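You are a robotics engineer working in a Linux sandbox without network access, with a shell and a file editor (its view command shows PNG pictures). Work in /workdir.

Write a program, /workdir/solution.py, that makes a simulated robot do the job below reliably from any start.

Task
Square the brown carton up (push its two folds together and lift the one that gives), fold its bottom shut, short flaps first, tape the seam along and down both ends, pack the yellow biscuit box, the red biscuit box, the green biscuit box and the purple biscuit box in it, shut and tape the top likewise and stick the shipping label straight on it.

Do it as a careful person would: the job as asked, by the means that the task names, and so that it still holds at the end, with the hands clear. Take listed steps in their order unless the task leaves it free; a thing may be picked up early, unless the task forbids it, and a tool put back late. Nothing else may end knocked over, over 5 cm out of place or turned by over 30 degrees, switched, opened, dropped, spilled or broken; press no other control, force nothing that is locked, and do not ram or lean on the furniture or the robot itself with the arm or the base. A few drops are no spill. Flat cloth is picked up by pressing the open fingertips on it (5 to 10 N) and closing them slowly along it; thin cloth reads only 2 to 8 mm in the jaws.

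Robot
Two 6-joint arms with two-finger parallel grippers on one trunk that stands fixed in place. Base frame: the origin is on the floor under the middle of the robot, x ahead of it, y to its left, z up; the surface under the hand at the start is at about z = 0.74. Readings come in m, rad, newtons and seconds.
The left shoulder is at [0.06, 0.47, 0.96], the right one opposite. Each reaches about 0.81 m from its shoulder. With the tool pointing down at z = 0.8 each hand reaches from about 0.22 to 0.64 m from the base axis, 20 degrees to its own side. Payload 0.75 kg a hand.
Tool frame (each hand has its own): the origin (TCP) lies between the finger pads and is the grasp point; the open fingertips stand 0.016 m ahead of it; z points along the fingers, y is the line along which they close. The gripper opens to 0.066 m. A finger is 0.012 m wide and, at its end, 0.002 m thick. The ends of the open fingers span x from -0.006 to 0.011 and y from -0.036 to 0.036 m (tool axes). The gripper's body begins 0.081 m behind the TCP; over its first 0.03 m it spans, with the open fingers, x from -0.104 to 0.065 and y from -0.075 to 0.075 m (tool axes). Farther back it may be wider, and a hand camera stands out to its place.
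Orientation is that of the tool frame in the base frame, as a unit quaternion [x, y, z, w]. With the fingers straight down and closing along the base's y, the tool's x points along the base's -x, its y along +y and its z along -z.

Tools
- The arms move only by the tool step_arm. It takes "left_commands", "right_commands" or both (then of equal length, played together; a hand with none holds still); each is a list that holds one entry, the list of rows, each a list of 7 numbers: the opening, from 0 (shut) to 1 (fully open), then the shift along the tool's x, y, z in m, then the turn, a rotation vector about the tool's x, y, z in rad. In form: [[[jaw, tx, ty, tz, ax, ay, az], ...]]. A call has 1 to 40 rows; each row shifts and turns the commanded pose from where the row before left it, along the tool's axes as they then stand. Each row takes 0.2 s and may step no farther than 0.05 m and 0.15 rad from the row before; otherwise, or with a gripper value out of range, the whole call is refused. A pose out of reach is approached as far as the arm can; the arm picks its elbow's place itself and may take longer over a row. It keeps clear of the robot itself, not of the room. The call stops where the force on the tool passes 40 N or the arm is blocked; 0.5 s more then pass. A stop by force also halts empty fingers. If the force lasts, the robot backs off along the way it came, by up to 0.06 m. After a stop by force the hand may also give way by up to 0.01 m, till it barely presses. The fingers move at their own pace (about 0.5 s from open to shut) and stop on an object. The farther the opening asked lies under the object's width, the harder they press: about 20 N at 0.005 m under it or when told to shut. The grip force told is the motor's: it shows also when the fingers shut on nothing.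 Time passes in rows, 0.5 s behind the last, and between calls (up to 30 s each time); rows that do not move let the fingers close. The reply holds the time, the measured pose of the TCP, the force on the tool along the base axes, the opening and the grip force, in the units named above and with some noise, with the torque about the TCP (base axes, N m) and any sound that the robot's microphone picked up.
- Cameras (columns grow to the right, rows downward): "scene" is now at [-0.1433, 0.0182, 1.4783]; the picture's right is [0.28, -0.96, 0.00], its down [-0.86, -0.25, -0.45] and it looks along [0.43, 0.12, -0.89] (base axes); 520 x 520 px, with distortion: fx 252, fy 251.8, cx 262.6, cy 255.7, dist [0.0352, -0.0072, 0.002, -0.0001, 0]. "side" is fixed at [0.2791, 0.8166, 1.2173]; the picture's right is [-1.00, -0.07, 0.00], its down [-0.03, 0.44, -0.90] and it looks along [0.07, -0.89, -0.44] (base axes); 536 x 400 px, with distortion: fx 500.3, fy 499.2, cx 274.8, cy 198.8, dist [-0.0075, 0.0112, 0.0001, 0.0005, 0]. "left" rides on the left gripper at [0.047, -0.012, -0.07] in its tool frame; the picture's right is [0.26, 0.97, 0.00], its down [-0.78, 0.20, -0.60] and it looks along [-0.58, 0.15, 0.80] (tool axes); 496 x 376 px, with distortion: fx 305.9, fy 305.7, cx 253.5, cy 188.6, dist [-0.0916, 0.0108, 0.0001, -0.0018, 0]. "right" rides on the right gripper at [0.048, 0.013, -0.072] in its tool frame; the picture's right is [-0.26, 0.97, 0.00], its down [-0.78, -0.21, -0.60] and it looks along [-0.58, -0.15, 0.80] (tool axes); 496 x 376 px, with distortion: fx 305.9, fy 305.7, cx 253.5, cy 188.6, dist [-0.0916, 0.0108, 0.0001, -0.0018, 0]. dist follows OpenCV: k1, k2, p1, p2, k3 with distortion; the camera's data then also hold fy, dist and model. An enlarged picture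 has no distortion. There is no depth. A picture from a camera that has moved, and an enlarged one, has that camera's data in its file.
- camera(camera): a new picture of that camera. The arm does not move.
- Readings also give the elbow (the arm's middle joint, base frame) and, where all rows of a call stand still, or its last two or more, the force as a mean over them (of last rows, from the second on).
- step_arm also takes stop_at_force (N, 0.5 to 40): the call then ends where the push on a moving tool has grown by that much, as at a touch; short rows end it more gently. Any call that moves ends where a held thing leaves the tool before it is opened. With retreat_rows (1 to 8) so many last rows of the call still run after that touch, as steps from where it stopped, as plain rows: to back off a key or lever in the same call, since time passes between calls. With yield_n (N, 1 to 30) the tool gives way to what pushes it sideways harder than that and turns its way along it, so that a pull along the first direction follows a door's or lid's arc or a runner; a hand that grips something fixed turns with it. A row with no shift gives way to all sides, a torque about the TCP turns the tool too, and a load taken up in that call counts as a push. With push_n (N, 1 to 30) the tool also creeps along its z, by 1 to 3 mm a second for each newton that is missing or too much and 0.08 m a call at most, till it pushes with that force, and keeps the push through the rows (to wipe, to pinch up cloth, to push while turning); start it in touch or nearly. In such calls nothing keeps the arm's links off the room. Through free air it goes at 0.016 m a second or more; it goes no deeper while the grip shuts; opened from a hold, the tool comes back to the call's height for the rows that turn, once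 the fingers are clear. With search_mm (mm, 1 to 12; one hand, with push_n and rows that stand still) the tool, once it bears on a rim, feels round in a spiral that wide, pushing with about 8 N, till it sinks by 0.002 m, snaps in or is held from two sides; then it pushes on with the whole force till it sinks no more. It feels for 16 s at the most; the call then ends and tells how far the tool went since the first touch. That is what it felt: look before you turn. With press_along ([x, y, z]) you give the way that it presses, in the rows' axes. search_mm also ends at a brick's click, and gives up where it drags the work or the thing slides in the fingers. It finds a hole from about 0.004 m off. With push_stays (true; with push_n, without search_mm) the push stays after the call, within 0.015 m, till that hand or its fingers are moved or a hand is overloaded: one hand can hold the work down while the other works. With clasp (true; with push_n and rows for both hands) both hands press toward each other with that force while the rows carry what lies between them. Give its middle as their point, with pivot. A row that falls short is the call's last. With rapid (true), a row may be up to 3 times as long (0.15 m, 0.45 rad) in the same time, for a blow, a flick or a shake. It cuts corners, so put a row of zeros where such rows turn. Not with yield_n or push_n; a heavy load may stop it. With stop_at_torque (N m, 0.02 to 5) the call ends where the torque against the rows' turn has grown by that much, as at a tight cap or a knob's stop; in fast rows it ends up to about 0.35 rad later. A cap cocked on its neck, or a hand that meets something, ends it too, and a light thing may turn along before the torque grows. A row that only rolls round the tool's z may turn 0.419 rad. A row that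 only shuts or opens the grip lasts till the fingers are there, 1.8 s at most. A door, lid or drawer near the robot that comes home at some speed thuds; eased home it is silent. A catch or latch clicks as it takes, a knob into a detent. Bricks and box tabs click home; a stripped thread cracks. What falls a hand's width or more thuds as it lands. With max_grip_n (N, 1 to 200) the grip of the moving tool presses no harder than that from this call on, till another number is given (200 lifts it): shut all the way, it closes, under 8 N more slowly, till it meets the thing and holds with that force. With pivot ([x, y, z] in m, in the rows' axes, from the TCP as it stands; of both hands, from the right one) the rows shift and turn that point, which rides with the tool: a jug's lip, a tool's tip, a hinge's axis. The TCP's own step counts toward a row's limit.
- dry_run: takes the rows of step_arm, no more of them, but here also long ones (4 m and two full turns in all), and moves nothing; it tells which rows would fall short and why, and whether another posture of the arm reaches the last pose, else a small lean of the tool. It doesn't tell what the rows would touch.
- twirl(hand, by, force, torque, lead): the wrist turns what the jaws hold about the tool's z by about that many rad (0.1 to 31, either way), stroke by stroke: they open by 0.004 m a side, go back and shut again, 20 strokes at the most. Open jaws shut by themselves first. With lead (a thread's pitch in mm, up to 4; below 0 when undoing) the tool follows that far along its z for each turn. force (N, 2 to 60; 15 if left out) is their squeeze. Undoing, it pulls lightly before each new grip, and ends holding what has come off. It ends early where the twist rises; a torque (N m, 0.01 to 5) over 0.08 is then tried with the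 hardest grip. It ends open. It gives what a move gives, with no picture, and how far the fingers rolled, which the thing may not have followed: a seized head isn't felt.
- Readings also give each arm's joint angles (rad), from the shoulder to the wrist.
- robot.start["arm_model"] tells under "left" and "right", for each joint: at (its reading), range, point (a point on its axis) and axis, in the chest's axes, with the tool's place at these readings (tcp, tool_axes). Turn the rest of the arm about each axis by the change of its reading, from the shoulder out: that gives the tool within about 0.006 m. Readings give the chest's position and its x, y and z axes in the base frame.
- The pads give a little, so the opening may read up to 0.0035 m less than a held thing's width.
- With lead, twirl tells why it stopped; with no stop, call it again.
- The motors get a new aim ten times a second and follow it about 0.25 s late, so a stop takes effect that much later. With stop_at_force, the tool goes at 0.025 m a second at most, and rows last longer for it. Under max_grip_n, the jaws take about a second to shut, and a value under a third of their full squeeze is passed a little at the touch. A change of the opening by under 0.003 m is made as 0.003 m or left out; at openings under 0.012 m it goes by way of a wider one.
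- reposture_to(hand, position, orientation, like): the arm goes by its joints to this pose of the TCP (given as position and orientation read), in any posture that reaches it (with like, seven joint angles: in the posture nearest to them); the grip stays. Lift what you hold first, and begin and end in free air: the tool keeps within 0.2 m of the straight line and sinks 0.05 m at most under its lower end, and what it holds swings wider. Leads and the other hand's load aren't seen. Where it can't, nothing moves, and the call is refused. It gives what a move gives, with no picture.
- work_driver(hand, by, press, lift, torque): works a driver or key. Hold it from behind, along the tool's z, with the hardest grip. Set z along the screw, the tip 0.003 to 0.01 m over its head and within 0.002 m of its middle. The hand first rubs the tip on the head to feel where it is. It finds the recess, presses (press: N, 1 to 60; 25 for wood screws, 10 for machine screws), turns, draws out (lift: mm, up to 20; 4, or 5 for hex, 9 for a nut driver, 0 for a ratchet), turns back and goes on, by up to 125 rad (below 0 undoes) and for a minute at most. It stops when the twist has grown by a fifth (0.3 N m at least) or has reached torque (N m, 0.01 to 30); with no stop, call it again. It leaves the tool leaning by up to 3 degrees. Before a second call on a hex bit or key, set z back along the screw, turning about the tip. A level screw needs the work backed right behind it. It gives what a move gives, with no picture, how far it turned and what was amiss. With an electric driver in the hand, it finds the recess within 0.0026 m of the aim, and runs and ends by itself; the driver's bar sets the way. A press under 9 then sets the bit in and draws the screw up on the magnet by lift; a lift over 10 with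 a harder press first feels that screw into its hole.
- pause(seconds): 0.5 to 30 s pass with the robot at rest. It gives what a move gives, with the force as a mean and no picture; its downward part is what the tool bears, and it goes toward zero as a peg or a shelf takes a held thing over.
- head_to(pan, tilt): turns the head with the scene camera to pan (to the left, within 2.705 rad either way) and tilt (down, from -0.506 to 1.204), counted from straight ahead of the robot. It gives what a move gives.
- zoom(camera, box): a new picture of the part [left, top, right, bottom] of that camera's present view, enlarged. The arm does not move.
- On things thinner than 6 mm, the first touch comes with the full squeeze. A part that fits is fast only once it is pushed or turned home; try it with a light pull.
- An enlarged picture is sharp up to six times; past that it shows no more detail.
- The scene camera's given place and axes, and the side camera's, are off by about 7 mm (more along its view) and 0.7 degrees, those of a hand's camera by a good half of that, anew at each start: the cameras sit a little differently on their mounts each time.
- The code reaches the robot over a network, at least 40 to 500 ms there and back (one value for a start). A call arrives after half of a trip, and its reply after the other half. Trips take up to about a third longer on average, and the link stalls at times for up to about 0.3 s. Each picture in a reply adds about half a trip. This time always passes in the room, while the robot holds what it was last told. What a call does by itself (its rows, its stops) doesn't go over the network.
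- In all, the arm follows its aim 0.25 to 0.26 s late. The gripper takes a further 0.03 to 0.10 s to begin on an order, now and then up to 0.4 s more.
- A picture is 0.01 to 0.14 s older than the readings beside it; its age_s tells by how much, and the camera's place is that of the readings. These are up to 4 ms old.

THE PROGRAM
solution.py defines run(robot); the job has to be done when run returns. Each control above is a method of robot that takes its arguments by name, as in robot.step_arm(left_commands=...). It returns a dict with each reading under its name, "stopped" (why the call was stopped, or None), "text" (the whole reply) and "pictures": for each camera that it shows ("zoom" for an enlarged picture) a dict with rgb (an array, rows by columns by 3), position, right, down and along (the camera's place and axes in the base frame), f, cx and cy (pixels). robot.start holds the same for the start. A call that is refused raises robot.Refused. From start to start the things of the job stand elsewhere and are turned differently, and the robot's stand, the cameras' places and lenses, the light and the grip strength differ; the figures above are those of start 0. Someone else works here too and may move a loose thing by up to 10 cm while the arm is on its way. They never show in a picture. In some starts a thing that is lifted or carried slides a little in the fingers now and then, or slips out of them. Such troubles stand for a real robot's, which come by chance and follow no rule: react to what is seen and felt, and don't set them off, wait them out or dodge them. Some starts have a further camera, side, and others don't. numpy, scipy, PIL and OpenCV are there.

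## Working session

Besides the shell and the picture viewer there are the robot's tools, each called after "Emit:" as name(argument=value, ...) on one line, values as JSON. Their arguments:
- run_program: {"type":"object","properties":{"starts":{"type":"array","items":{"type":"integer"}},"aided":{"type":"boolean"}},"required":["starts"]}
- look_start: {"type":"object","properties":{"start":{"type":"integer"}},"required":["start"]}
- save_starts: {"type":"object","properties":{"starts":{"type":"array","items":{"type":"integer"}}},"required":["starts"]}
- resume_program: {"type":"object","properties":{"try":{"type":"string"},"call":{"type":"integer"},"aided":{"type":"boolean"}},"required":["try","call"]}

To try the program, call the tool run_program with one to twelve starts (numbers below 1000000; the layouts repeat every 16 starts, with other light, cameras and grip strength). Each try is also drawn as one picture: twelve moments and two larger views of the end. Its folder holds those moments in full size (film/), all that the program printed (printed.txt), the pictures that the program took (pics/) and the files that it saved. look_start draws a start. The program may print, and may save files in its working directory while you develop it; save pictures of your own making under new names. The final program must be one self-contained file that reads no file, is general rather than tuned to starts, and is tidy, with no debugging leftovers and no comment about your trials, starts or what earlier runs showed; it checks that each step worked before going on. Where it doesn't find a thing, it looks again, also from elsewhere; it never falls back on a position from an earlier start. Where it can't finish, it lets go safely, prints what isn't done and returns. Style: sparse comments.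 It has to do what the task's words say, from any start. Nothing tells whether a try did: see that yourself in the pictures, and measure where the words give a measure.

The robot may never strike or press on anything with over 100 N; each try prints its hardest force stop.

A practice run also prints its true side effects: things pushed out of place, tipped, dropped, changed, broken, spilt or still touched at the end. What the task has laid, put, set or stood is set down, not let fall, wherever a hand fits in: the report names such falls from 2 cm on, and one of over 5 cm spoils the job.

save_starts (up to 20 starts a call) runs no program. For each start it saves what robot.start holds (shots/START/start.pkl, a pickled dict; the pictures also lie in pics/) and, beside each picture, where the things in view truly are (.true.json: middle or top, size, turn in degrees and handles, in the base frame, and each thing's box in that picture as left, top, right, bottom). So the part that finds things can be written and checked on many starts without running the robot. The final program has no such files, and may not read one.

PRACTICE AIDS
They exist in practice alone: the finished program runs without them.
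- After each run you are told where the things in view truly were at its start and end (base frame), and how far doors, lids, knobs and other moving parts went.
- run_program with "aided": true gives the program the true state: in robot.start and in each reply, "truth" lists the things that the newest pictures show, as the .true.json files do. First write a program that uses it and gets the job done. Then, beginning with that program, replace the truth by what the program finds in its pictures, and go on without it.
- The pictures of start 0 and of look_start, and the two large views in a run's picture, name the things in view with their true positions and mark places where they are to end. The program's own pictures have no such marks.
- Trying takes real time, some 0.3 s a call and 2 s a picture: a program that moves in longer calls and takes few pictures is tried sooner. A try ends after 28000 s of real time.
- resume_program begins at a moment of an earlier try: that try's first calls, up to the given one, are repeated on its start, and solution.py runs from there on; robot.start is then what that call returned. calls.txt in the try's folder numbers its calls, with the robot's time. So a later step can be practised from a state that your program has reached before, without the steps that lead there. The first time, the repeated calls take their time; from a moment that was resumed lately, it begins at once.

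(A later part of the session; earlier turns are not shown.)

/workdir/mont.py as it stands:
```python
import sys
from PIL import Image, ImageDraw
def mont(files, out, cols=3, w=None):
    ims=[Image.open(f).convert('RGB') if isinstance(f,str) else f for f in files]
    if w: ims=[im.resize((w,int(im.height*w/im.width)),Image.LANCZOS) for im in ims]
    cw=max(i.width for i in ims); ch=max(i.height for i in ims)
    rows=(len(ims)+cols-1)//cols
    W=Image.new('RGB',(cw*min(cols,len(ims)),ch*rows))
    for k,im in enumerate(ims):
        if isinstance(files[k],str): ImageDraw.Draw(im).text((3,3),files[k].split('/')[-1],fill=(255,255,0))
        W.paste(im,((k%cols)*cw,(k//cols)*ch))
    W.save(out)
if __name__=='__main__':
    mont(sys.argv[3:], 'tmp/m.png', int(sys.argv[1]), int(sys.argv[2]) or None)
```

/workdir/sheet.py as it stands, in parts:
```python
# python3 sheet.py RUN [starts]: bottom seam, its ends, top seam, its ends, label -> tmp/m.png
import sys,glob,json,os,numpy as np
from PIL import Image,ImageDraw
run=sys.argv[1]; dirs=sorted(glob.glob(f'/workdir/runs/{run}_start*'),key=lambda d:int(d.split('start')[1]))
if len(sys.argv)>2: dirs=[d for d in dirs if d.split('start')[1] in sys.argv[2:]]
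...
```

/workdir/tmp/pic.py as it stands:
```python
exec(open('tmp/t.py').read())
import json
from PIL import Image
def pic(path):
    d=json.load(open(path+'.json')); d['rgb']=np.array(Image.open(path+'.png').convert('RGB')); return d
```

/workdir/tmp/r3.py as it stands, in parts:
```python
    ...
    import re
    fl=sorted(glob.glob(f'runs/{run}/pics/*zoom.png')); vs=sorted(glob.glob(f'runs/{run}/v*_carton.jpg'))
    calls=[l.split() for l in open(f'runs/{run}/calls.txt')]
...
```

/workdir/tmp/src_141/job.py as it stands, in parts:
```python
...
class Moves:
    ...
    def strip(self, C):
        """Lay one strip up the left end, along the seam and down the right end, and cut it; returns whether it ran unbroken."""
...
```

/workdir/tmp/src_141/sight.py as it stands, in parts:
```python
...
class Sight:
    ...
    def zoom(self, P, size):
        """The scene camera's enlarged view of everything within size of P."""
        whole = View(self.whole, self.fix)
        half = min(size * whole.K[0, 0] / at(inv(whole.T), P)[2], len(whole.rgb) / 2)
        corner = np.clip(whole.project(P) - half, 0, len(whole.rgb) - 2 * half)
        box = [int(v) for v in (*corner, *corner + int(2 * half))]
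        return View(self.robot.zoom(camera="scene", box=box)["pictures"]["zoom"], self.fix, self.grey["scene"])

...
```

```bash
cd /workdir && cat F B S O; ls tmp | grep -v png | head -100 | tr '\n' ' '; cat tmp/rp.py
```

```text
#!/usr/bin/env python3
# ./F : build the clean program
import re, ast, subprocess
s = "".join(open(f"/workdir/src/{n}.py").read() for n in "core room eye sight job plan".split())
s = re.sub(r"    def note\(self, \*what\):\n        pass\n\n", "", s)
s = re.sub(r"^ *(if [^\n]*: )?(self|job)\.note\([^\n]*\n", "", s, flags=re.M)
s = s.replace('''    rig = Rig(robot)
    carry_out(Job(rig, Sight(rig)), 0)


def carry_out(job, first):
''', '''    rig = Rig(robot)
    job = Job(rig, Sight(rig))
''').replace("range(first, len(work))", "range(len(work))").replace("for attempt in range(", "for _ in range(")
assert ".note(" not in s and "carry_out" not in s
ast.parse(s); open("/workdir/solution.py", "w").write(s)
print(len(s.split("\n")), "lines", subprocess.run("python3 -m pyflakes /workdir/solution.py", shell=True, capture_output=True, text=True).stdout)
#!/bin/bash
# ./B 'dict(...)' : build the practice program with these options; src/exp.py is appended if EXP=1
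cd /workdir; cat src/core.py src/room.py src/eye.py src/sight.py src/job.py src/plan.py src/dev.py $([ -n "$EXP" ] && echo src/exp.py) > solution.py
echo "OPTIONS = dict($1)" >> solution.py; python3 -m pyflakes solution.py 2>/dev/null | grep -v "imported but\|redefinition"; python3 -c "import ast;ast.parse(open('solution.py').read())"
#!/bin/bash
# ./S RUN : short summary of a run's logs
cd /workdir; for d in $(ls -d runs/$1_start* | sort -t t -k3 -n); do echo "== ${d#*_start}: $(tail -1 $d/printed.txt | cut -c1-90) | $(grep '^##' $d/log.txt | tail -1 | cut -c4-90)"; grep "^!!\|  aside\|snap, rip\|tape [0-9]" $d/log.txt | cut -c1-${W:-170} | head -${N:-8}; done
#!/bin/bash
# ./O [-v] layouts : offline rehearsal on two cores
export OMP_NUM_THREADS=1 OPENBLAS_NUM_THREADS=1; v=""; [ "$1" = "-v" ] && { v=-v; shift; }
rm -f tmp/o_*.txt; echo "$@" | tr ' ' '\n' | timeout 570 xargs -P2 -I{} sh -c "python3 tmp/off.py $v {} > tmp/o_{}.txt 2>&1"
for s in "$@"; do cat tmp/o_$s.txt | sed 's/ 1.00  / 1 /g' | grep -v '^$'; done
a.jpg a.py a.txt a1.txt a2.txt abt.sh b.py b.txt c.py c0l00.jpg c0l01.jpg c0l02.jpg c0l03.jpg c0l04.jpg c0l05.jpg c0l06.jpg c0l07.jpg c0l08.jpg c0l09.jpg c0l10.jpg c0l11.jpg c0r00.jpg c0r01.jpg c0r02.jpg c0r03.jpg c0r04.jpg c0r05.jpg c0r06.jpg c0r07.jpg c0r08.jpg c0r09.jpg c0r10.jpg c0r11.jpg c10l00.jpg c10l01.jpg c10l02.jpg c10l03.jpg c10l04.jpg c10l05.jpg c10l06.jpg c10l07.jpg c10l08.jpg c10l09.jpg c10l10.jpg c10l11.jpg c10r00.jpg c10r01.jpg c10r02.jpg c10r03.jpg c10r04.jpg c10r05.jpg c10r06.jpg c10r07.jpg c10r08.jpg c10r09.jpg c10r10.jpg c10r11.jpg c11l00.jpg c11l01.jpg c11l02.jpg c11l03.jpg c11l04.jpg c11l05.jpg c11l06.jpg c11l07.jpg c11l08.jpg c11l09.jpg c11l10.jpg c11l11.jpg c11r00.jpg c11r01.jpg c11r02.jpg c11r03.jpg c11r04.jpg c11r05.jpg c11r06.jpg c11r07.jpg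 c11r08.jpg c11r09.jpg c11r10.jpg c11r11.jpg c13l00.jpg c13l01.jpg c13l02.jpg c13l03.jpg c13l04.jpg c13l05.jpg c13l06.jpg c13l07.jpg c13l08.jpg c13l09.jpg c13l10.jpg c13l11.jpg c13r00.jpg c13r01.jpg c13r02.jpg c13r03.jpg c13r04.jpg c13r05.jpg c13r06.jpg exec(open('tmp/pic.py').read())
import glob, os
class Tape:
    """replays pictures of a run"""
    def __init__(s, run):
        s.dir=f'runs/{run}/pics/'; s.files=sorted(f[:-4] for f in glob.glob(s.dir+'*.png')); s.k=0; s.hold=None
        s.start={'pictures':{h:pic(s.dir+'000_'+h) for h in ('left','right','scene')}}
        s.files=[f for f in s.files if not os.path.basename(f).startswith('000')]
    def head_to(s,**k): pass
    def nxt(s,kind):
        if s.hold: return pic(s.hold)
        while not s.files[s.k].endswith(kind): s.k+=1
        s.k+=1; return pic(s.files[s.k-1])
    def camera(s,camera): return {'pictures':{camera:s.nxt(camera)}}
    def zoom(s,**k): return {'pictures':{'zoom':s.nxt('zoom')}}
def sight_of(run):
    s=Sight.__new__(Sight); s.robot=t=Tape(run); s.grey={}; s.seen={}; s.last={}
    s.screens=lambda *b:[DECK,PLATE[0]]
    sc=[f for f in t.files if f.endswith('scene')]
    t.k=t.files.index(sc[-1]) if len(sc)==1 else 0
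    s.align_head(); return s
def view_of(s,n): return View(pic(s.robot.dir+f'{n:03d}_zoom'),s.fix,s.grey['scene'])
def draw(v,parts,out):
    im=np.clip(v.rgb*110,0,255).astype(np.uint8).copy()
    for u,w in v.outline(parts,[DECK,PLATE[0]])[2]: cv2.circle(im,(int(round(u)),int(round(w))),1,(0,255,255),-1)
    cv2.imwrite(out,im[...,::-1])
```

```bash
cd /workdir && grep -n "^LABEL\|LABEL =" solution.py; sed -n 807,837p solution.py; ls runs/141_start128/pics | grep png | sort -n | head -20 | tr '\n' ' '; ls *.png tmp/*poster* tmp/*board* 2>/dev/null | head
```

```text
822:LABEL_TOP, GUN_HEIGHT = TABLE + 0.075, TABLE + 0.029
823:LABEL = (0.09, 0.06, 0.0004)
def carton_parts(K, angle, bottom, top):
    """The carton about its middle K (x to the left wall, y to the back one, z to the top); flaps go front, right, back, left."""
    across = WIDE * np.array([-cos(angle), sin(angle), 0])
    corners = [LONG * X - across, -LONG * X - across, -LONG * X + across, LONG * X + across]
    parts = []
    for n, (a, b) in enumerate(zip(corners, corners[1:] + corners[:1])):
        along, length, hinge = unit(b - a), np.linalg.norm(b - a), WALL / 2 - 0.0035 * (n % 2)
        W = K @ frame(np.column_stack([along, np.cross(Z, along), Z]), (a + b) / 2)
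        parts.append(part(W, [0, 0.0015, 0], [length, 0.003, WALL], "card"))
        for s, folds in ((-1, bottom), (1, top)):
            H = W @ frame(turn(X, s * folds[n]), [0, 0, s * hinge])
            parts.append(part(H, [0, 0.0015, s * FLAP / 2], [length - 0.004, 0.003, FLAP], "card"))
    return parts


LABEL_TOP, GUN_HEIGHT = TABLE + 0.075, TABLE + 0.029
LABEL = (0.09, 0.06, 0.0004)
ROLL = np.array([0.1295, 0.0273, 0])
PINCH = np.array([0.002, 0, 0.011])
GUN_PIECES = ("gun handle", "gun roll", "gun nose")
OPEN, FLARED, AJAR, SHUT = (0, 0, 0, 0), (-40, 0, 0, 0), (42, 85, 42, 85), (90, 90, 90, 90)
PLATE = [Block(frame(None, [-0.0317, 0, 0.828]), [0.4176, 1.206, 0.01], "dark"),
         Block(frame(None, [-0.2064, 0, 0.836]), [0.0848, 0.0848, 0.006], "white", True)]
STANDS = [Block(frame(None, [-0.01, y, 0.88]), [0.2, 0.2, 0.09]) for y in (-0.52, 0.52)]
MAST = Block(frame(None, [-0.2, 0, 1]), [0.04, 0.04, 0.33])
FINGERTIPS = [b for s in (1, -1) for b in (
    Block(frame(None, [0.004, s * 0.0338, TIP - 0.002]), [0.01, 0.0015, 0.004], "dark"),
    part(frame(aim([0.337, -s * 0.087, 1], Y), [-0.001, s * 0.033, TIP]), [0.002, s * 0.0005, -0.016], [0.004, 0.001, 0.028], "dark"),
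    part(frame(aim([-0.243, -s * 0.36, 1], Y), [0.009, s * 0.0345, TIP]), [-0.002, -s * 0.0005, -0.016], [0.004, 0.001, 0.028], "dark"))]


000_left.png 000_right.png 000_scene.png 000_side.png 006_scene.png 007_zoom.png 008_zoom.png 009_zoom.png 010_zoom.png 011_zoom.png 012_zoom.png 013_zoom.png 014_zoom.png 015_zoom.png 017_zoom.png 018_zoom.png 019_zoom.png 020_zoom.png 021_zoom.png 023_zoom.png 
```

```bash
cd /workdir && cat > tmp/lab.py <<'EOF'
import sys,glob,os,cv2,numpy as np
tiles=[]
for run in sys.argv[1:]:
  for d in sorted(glob.glob(f'runs/{run}_start*'),key=lambda d:int(d.split('start')[1])):
    if not open(d+'/printed.txt').read().strip().endswith('Done.'): continue
    f=sorted(glob.glob(d+'/pics/*zoom.png'),key=lambda f:int(os.path.basename(f).split('_')[0]))[-1]
    im=cv2.imread(f); h,w=im.shape[:2]
    g=im.astype(float); m=g.min(2)
    c=m[int(.42*h):int(.58*h),int(.42*w):int(.58*w)]; top=np.percentile(c,85)
    mask=((m>0.9*top)).astype(np.uint8); mask=cv2.morphologyEx(mask,cv2.MORPH_OPEN,np.ones((3,3)))
    cs,_=cv2.findContours(mask,cv2.RETR_EXTERNAL,cv2.CHAIN_APPROX_NONE)
    cs=[k for k in cs if cv2.pointPolygonTest(cv2.convexHull(k),(w/2,h/2),False)>0]
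    if not cs: print(d,'none'); continue
    k=cv2.convexHull(max(cs,key=cv2.contourArea))
    for e in np.arange(2,40,1.):
        q=cv2.approxPolyDP(k,e,True)[:,0].astype(np.float32)
        if len(q)<=4: break
    if len(q)!=4: print(d,'no quad'); continue
    order=[np.argmin(q[:,0]),np.argmin(q[:,1]),np.argmax(q[:,0]),np.argmax(q[:,1])]
    s=1.7; dst=np.float32([[-45,-30],[45,-30],[45,30],[-45,30]])*s+[100,85]
    H=cv2.getPerspectiveTransform(q[order],dst.astype(np.float32)); t=cv2.warpPerspective(im,H,(200,170),flags=cv2.INTER_AREA)
    for mm in (-50,-45,-40,-35,-30,30,35,40,45,50): cv2.line(t,(0,int(85+mm*s)),(10 if mm%10==0 else 5,int(85+mm*s)),(255,0,0))
    cv2.putText(t,d.split('start')[1],(160,12),0,.4,(0,0,255)); tiles.append(t)
while len(tiles)%7: tiles.append(tiles[0]*0)
cv2.imwrite('tmp/m.png',np.vstack([np.hstack(tiles[i:i+7]) for i in range(0,len(tiles),7)]))
EOF
python3 tmp/lab.py 123 131 137 141
```

```text
(no output)
```

View /workdir/tmp/m.png

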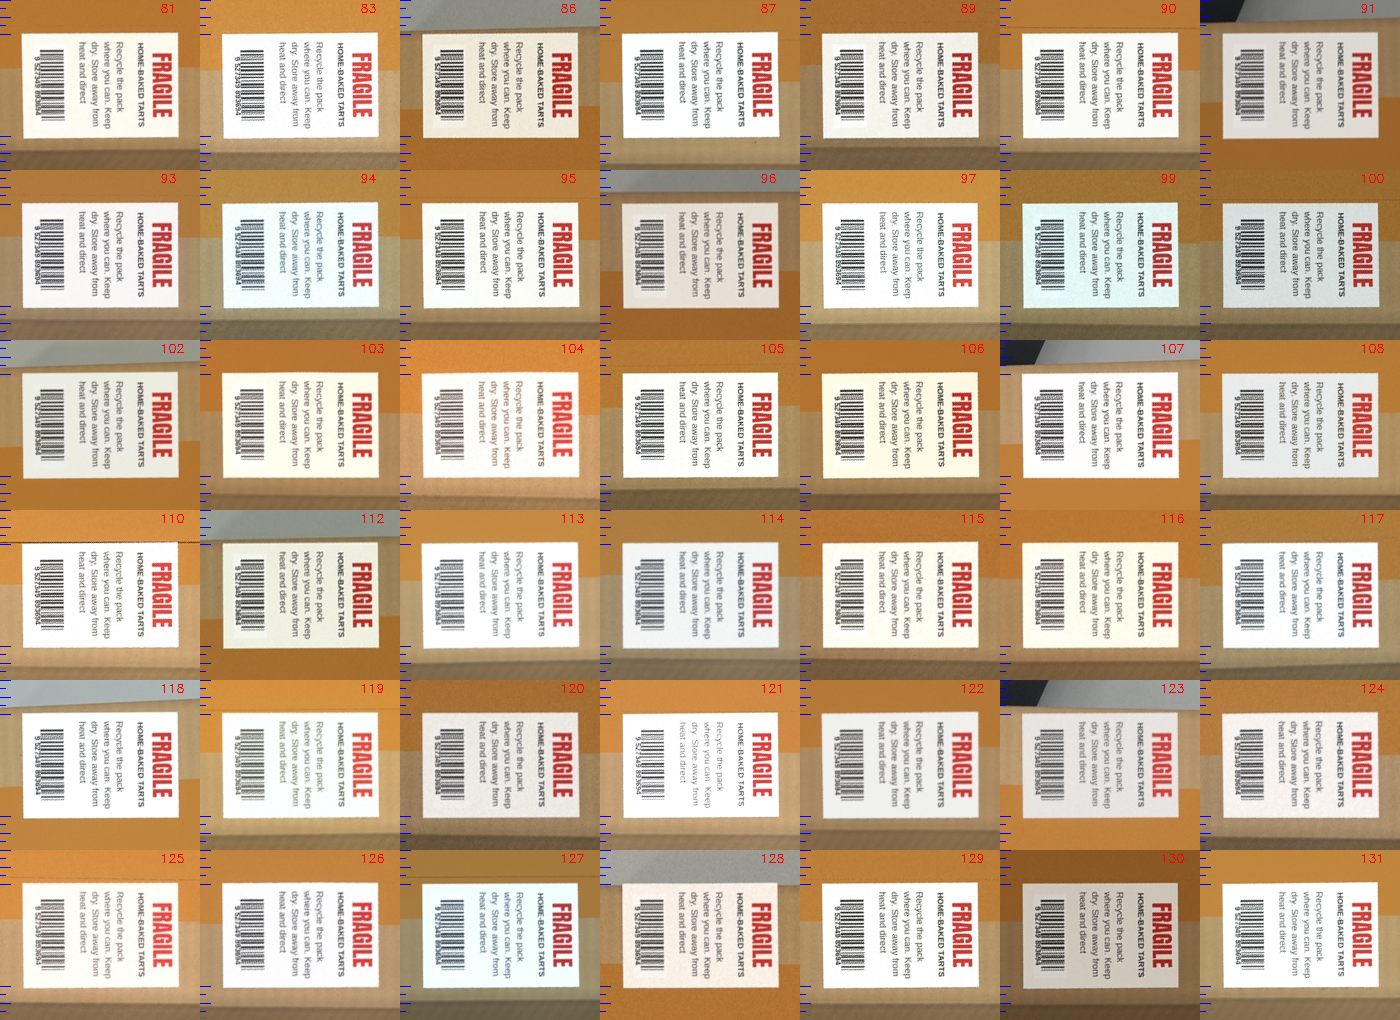

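```bash
cd /workdir && sed -n 1699,1834p solution.py && sed -n 2236,2320p solution.py
```

```text
    def gun_way(self, G, steps=((0, 8), (10, 7), (20, 5), (30, 4), (40, 2), (50, 1))):
        """From the grip on the lying gun up an arc about its nose; steps pair its rise with the hand's lean."""
        grip = np.array([GRIP, 0, 0])
        return [G @ frame(leaning(0, lean), NOSE + turn(Y, rise) @ (grip - NOSE) - leaning(0, lean) @ PINCH) for rise, lean in steps]

    def take_gun(self, G):
        """Lift the gun so that it hangs from the fingers."""
        rig = self.rig
        way = self.gun_way(G)
        rig.move(jaw={"right": 0.7})
        rig.enter("right", [shifted(way[0], 0.12 * Z)] + way)
        rig.place(right=shifted(way[0], 0.04 * Z), within=0.002)
        self.sight.confirm("gun")
        for name in GUN_PIECES:
            rig.room.pop(name, None)
        rig.place(right=way[0], speed=0.08)
        rig.go("right", way[0], jaw=0, rest=2)
        rig.check_grip("right", "tape gun", 0.017, 0.026)
        rig.load["right"] = gun_blocks(inv(way[0]) @ G)[:1]
        del self.sight.seen["gun"]
        rig.go("right", way, speed=0.08, push=GUN_WEIGHT / 2)
        high = [way[-1][0, 3] - 0.06, way[-1][1, 3], 1.06]
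        rig.go("right", [frame(G[:3, :3] @ DOWN, high)], speed=0.08, push=GUN_WEIGHT, rest=2)
        rig.go("right", carrying(25), speed=0.1, spin=0.4)
        self.swing_gun()

    def swing_gun(self):
        """Lean the hand over until the gun's weight has swung it to the fingers' near side."""
        over = SWING + 26
        for _ in range(4):
            self.rig.go("right", [carrying(over), carrying(SWING)], speed=0.1, spin=0.4, rest=2)
            self.grip = self.grip_on_gun(gun_grip(10), (-30, -5, 15, 31))
            if self.short_of_swing() < 2 or over == 88:
                break
            over = min(over + 0.8 * self.short_of_swing() + 1, 88)
        if self.short_of_swing() > 12:
            raise Failed("the tape gun is jammed in the fingers")

    def short_of_swing(self):
        return SWING - degrees(atan2(self.grip[0, 0], self.grip[0, 2]))

    def return_gun(self, G):
        """Lean the gun forward, stand it on its nose and lay it down."""
        rig = self.rig
        way = self.gun_way(G, ((55, SWING + 32), (50, SWING + 20), (45, 45), (40, 25), (30, 12), (20, 8), (10, 8), (0, 8)))
        high = shifted(way[0], 0.11 * Z)
        rig.go("right", [frame(G[:3, :3] @ leaning(0, SWING), high[:3, 3]), high], speed=0.1, spin=0.4, rest=2)
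        rig.go("right", way[0], speed=0.08, rest=1)
        rig.load["right"] = gun_blocks(inv(way[-1]) @ G)[:1]
        rig.go("right", way[:4], speed=0.08, spin=0.4, push=GUN_WEIGHT / 2, rest=1)
        rig.go("right", way[4:], speed=0.08, push=np.zeros(3), rest=1)
        rig.move(jaw={"right": 0.8}, rest=1)
        rig.load["right"] = []
        rig.room.update(zip(GUN_PIECES, gun_blocks(G)))
        rig.go("right", shifted(rig.goal("right"), 0.13 * Z))

    def hold_aside(self, C, pitch=36, yaw=55, roll=0):
        """Pin the carton down by its near edge, clear of the seam."""
        rig = self.rig
        path = [C @ tip_at([-0.042, 0.02, z], upright(turn(Z, yaw) @ inward(1, pitch)) @ turn(Z, roll)) for z in (0.04, 0.008, 0.003)]
        self.lift_off("left")
        rig.move(jaw={"left": 0})
        rig.enter("left", path)
        rig.settle("left", within=0.002)
        rig.go("left", path[1], speed=0.05)
        rig.go("left", path[2], push=-22 * Z, rest=1)

    def grip_on_gun(self, grip, swings=(0,)):
        self.rig.check_grip("right", "tape gun", 0.017, 0.03)
        H = self.sight.held_gun(grip, swings)
        self.rig.load["right"] = gun_blocks(inv(H))
        return H

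    def roll(self, C, H, *steps, **options):
        self.rig.go("right", [gun_at(C, H, *step) for step in steps], **{"speed": 0.04, "rest": 1, **options})

    def poise(self, C, *steps, **options):
        """Carry the gun through free air, see how it hangs and set its roller right; returns the grip."""
        H = self.grip
        self.rig.go("right", [gun_at(C, H, *step) for step in steps], **{"speed": 0.1, "spin": 0.5, "rest": 1, **options})
        H = self.grip = self.grip_on_gun(H)
        self.rig.place(right=gun_at(C, H, *steps[-1]), speed=0.06, within=0.002)
        return H

    def roll_to(self, C, H, y, z, lean, x, height):
        """Roll along an end wall from where the pressed roller is seen to be until it is at this height."""
        seen = at(inv(C) @ self.rig.pose("right") @ inv(self.sight.held_gun(H)), ROLLER)[2]
        z += height - np.clip(seen, z - 0.022, z + 0.006)
        self.roll(C, H, (y, z, lean, x))
        return z

    def tack(self, C):
        H = self.poise(C, (-0.16, 0.07, -12), (-0.04, 0.045, -10))
        self.roll(C, H, (-0.025, 0.03, -10), (-0.025, 0.016, -8, 0.002))
        self.roll(C, H, (-0.025, 0.012, -8, 0.002), push=-4 * Z)
        self.roll(C, H, (-0.085, 0.012, -8, 0.004))
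        self.roll(C, H, (-0.085, 0.03, -10), push=GUN_WEIGHT)
        self.roll(C, H, (-0.15, 0.09, -20), speed=0.08)

    def strip(self, C):
        """Lay one strip up the left end, along the seam and down the right end, and cut it; returns whether it ran unbroken."""
        rig, along, heard = self.rig, C[:3, 1], []
        self.grip = self.grip_on_gun(self.grip)
        if self.short_of_swing() > 5:
            self.swing_gun()
            self.poise(C, (-0.16, 0.09, -20))
        self.poise(C, (0, 0.07, -20), (0.145, 0.05, -20))
        H = self.poise(C, (0.145, 0, -15), (0.135, -0.034, -8, 0.004), speed=0.06)
        self.roll(C, H, *[(y, -0.034, lean, 0.004) for y, lean in ((0.1, -4), (0.08, 0), (0.06, 3))])
        rig.listen()
        z = self.roll_to(C, H, 0.06, -0.034, 3, 0.005, -0.008)
        heard.append(rig.listen())
        if "rip" not in heard[0]:
            self.roll(C, H, (0.1, z, -4, 0.005), (0.052, z, 3, 0.005))
            heard[0] += rig.listen()
        H = self.poise(C, (0.115, z, -6), (0.12, 0.03, -8), (0.1, 0.035, -8), speed=0.05)
        self.roll(C, H, (0.092, 0.028, -6, 0.002), (0.092, 0.012, -4, 0.002), push=-6 * Z)
        self.roll(C, H, (-0.09, 0.012, -10, 0.005))
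        self.roll(C, H, (-0.095, 0.028, -15), push=GUN_WEIGHT)
        heard.append(rig.listen())
        self.poise(C, (-0.105, 0.038, -40), (-0.112, 0.038, -60), (-0.122, 0.034, -80))
        H = self.poise(C, (-0.13, 0.022, -80), (-0.13, -0.006, -80, -0.003), speed=0.06)
        y, push = -0.115, {"right": GUN_WEIGHT + 6 * along, "left": -22 * Z - 4 * along}
        for _ in range(4):
            rig.move(right=gun_at(C, H, y, -0.006, -80, -0.003), push=push, speed=0.04, rest=1)
            ahead = -rig.lag("right") @ along
            if ahead < 0.003:
                break
            y += ahead
        z = self.roll_to(C, H, y, -0.006, -80, -0.005, -0.034)
        heard.append(rig.listen())
        rig.move(right=gun_at(C, H, y - 0.025, z + 0.002, -80), push={"right": GUN_WEIGHT, "left": -22 * Z}, speed=0.04)
        self.roll(C, H, (-0.2, 0.03, -55), speed=0.08)
        self.roll(C, H, (-0.17, 0.09, -25), speed=0.1)
        return all("rip" in sounds and "snap" not in sounds for sounds in heard)

    def fold(self):
        """Fold the upper flaps, short ones first, and leave the carton where it can be taped."""
        def bend_at(job, middle):
            job.long_flaps(C, bent, middle, middle)

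        def fold_long(job, D):
            job.perform(Job.long_flaps, [(C, bent, D, D), (C, bent, middle, D)])
            job.rig.park()
            job.look(D, AJAR)

        def rehearse(job, D):
            job.C = D
            job.tape_here()
            fold_long(job, D)

        far, _, near, _ = self.flaps
        self.look(None, self.flaps, (far, 85, near, 85), (0, 85, 0, 85), (FLARED[0], 85, 0, 85), AJAR)
        for _ in range(4):
            if self.creased and min(self.flaps[1::2]) > 76:
                break
            C, free = self.C, self.short_flaps(self.C)
            self.rig.park()
            self.look(None, (far, 85, near, 85), (far, 0, near, 85), (far, 85, near, 0))
            self.creased = free and apart(C, self.C) < 0.035
        else:
            raise Failed("the short flaps spring back")
        C, bent = self.C, {s: max(angle, -50) * (abs(angle) > 8) for s, angle in zip((-1, 1), self.flaps[::2])}
        middle, = self.plan(bend_at, taping_places(C, steps(0.29, 0.41, 0.03), steps(-0.1, 0.1, 0.025), (30, 20, 5, -8)))
        fold_long(self, *self.plan(rehearse, taping_places(C)[:30]))
        if min(self.flaps[::2]) < 28:
            raise Failed("the long flaps did not fold")

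    def shift(self, D):
        self.perform(Job.slide, [(self.C, D, pitch) for pitch in (9, 20, 30)])
        self.rig.park()
        self.look(D)

    def tape(self):
        def rehearse(job, D):
            job.shift(D)
            job.tape_here()

        self.look(None, self.flaps, AJAR, (70, 85, 70, 85))
        if self.rating(Job.tape_here, ()) < 0.1:
            self.shift(*self.plan(rehearse, taping_places(self.C)[:30]))
        self.tape_here()

    def tape_here(self):
        def press_and_tack(job, pitch, yaw):
            job.press_shut(C, pitch, yaw)
            if apart(C, job.look(None, SHUT)) > 0.012:
                raise Failed("the fingers missed a flap")
            job.take_gun(G)
            job.tack(job.C)

        def pin_and_strip(job, pitch, yaw):
            job.hold_aside(job.C, pitch, yaw)
            for _ in range(3):
                if job.strip(job.look(None, SHUT)):
                    break

        C, G = self.C, self.find_gun()
        ways = ranked(lambda pitch, yaw: abs(pitch - 32) + 0.5 * abs(yaw), (35, 28, 42, 23), (0, 8, -8, 15, -15, 25, -25))
        self.perform(press_and_tack, ways)
        self.perform(pin_and_strip, [(pitch, yaw) for pitch in (36, 30, 42) for yaw in (70, 55, 85)])
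        self.put_gun_back()
        self.lift_off("left")
        self.rig.park()
        self.sight.gun()
        self.look(None, SHUT, AJAR)
        if min(self.flaps[::2]) < 55:
            raise Failed("the tape does not hold the flaps")
        for place in self.sight.untaped(self.C):
            raise Failed(f"the {place} is not taped")

    def put_gun_back(self):
        middle = at(self.G, [0.093, 0, 0])
        self.perform(Job.return_gun, [(motion(middle, -0.015, 0, 0, 0, 0, yaw) @ self.G,) for yaw in (0, -5, -10, 5, -15)])

    def tip_over(self):
        def lies(job, expected):
            return job.sight.has_become(lying_parts(*place_of(job.next), 90, SHUT), expected)

        def tip(job, D, *clasp):
            job.slide(C, D)
```

```bash
cd /workdir && ls runs/141_start128/pics | grep png | sort -n | awk -F_ '$1>700' | tr '\n' ' '; echo; awk 'NR>880 && NR<886' runs/141_start128/calls.txt | cut -c1-200
```

```text
713_zoom.png 714_zoom.png 715_zoom.png 718_zoom.png 723_right.png 736_zoom.png 737_zoom.png 738_zoom.png 739_zoom.png 743_zoom.png 763_zoom.png 772_zoom.png 790_zoom.png 791_zoom.png 793_zoom.png 796_zoom.png 803_zoom.png 808_zoom.png 815_zoom.png 817_zoom.png 819_zoom.png 822_zoom.png 841_zoom.png 842_zoom.png 844_zoom.png 849_zoom.png 855_zoom.png 859_zoom.png 866_zoom.png 872_zoom.png 880_zoom.png 885_zoom.png 886_zoom.png 888_zoom.png 894_zoom.png 897_zoom.png 901_zoom.png 910_zoom.png 916_zoom.png 922_zoom.png 927_zoom.png 928_zoom.png 930_zoom.png 932_zoom.png 937_zoom.png 943_zoom.png 949_zoom.png 953_zoom.png 960_zoom.png 966_zoom.png 972_zoom.png 988_zoom.png 989_zoom.png 1000_zoom.png 1001_zoom.png 1004_zoom.png 1010_zoom.png 1017_zoom.png 1027_zoom.png 1029_zoom.png 1031_zoom.png 1033_zoom.png 1053_zoom.png 1054_zoom.png 1056_zoom.png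 1062_zoom.png 1066_zoom.png 1069_zoom.png 1075_zoom.png 1081_zoom.png 1087_zoom.png 1103_zoom.png 1104_zoom.png 1105_zoom.png 1110_left.png 1115_right.png 1117_zoom.png 1118_zoom.png 1119_zoom.png 1120_zoom.png 1123_zoom.png 1130_zoom.png 1134_zoom.png 1137_zoom.png 1159_zoom.png 1160_zoom.png 1161_zoom.png 1162_zoom.png 
881 1870.8 s step_arm
882 1872.0 s step_arm
883 1873.2 s step_arm
884 1874.3 s step_arm
885 1876.3 s step_arm
```

```bash
cd /workdir && python3 mont.py 6 230 $(for n in 791 803 815 817 819 822 841 842 844 849 855 859 866 872 880 885 886 888 894 897 901 910 916 922 927 932 937 943 949 953 960 966 972 988 989 1001; do echo runs/141_start128/pics/${n}_zoom.png; done)
```

```text
(no output)
```

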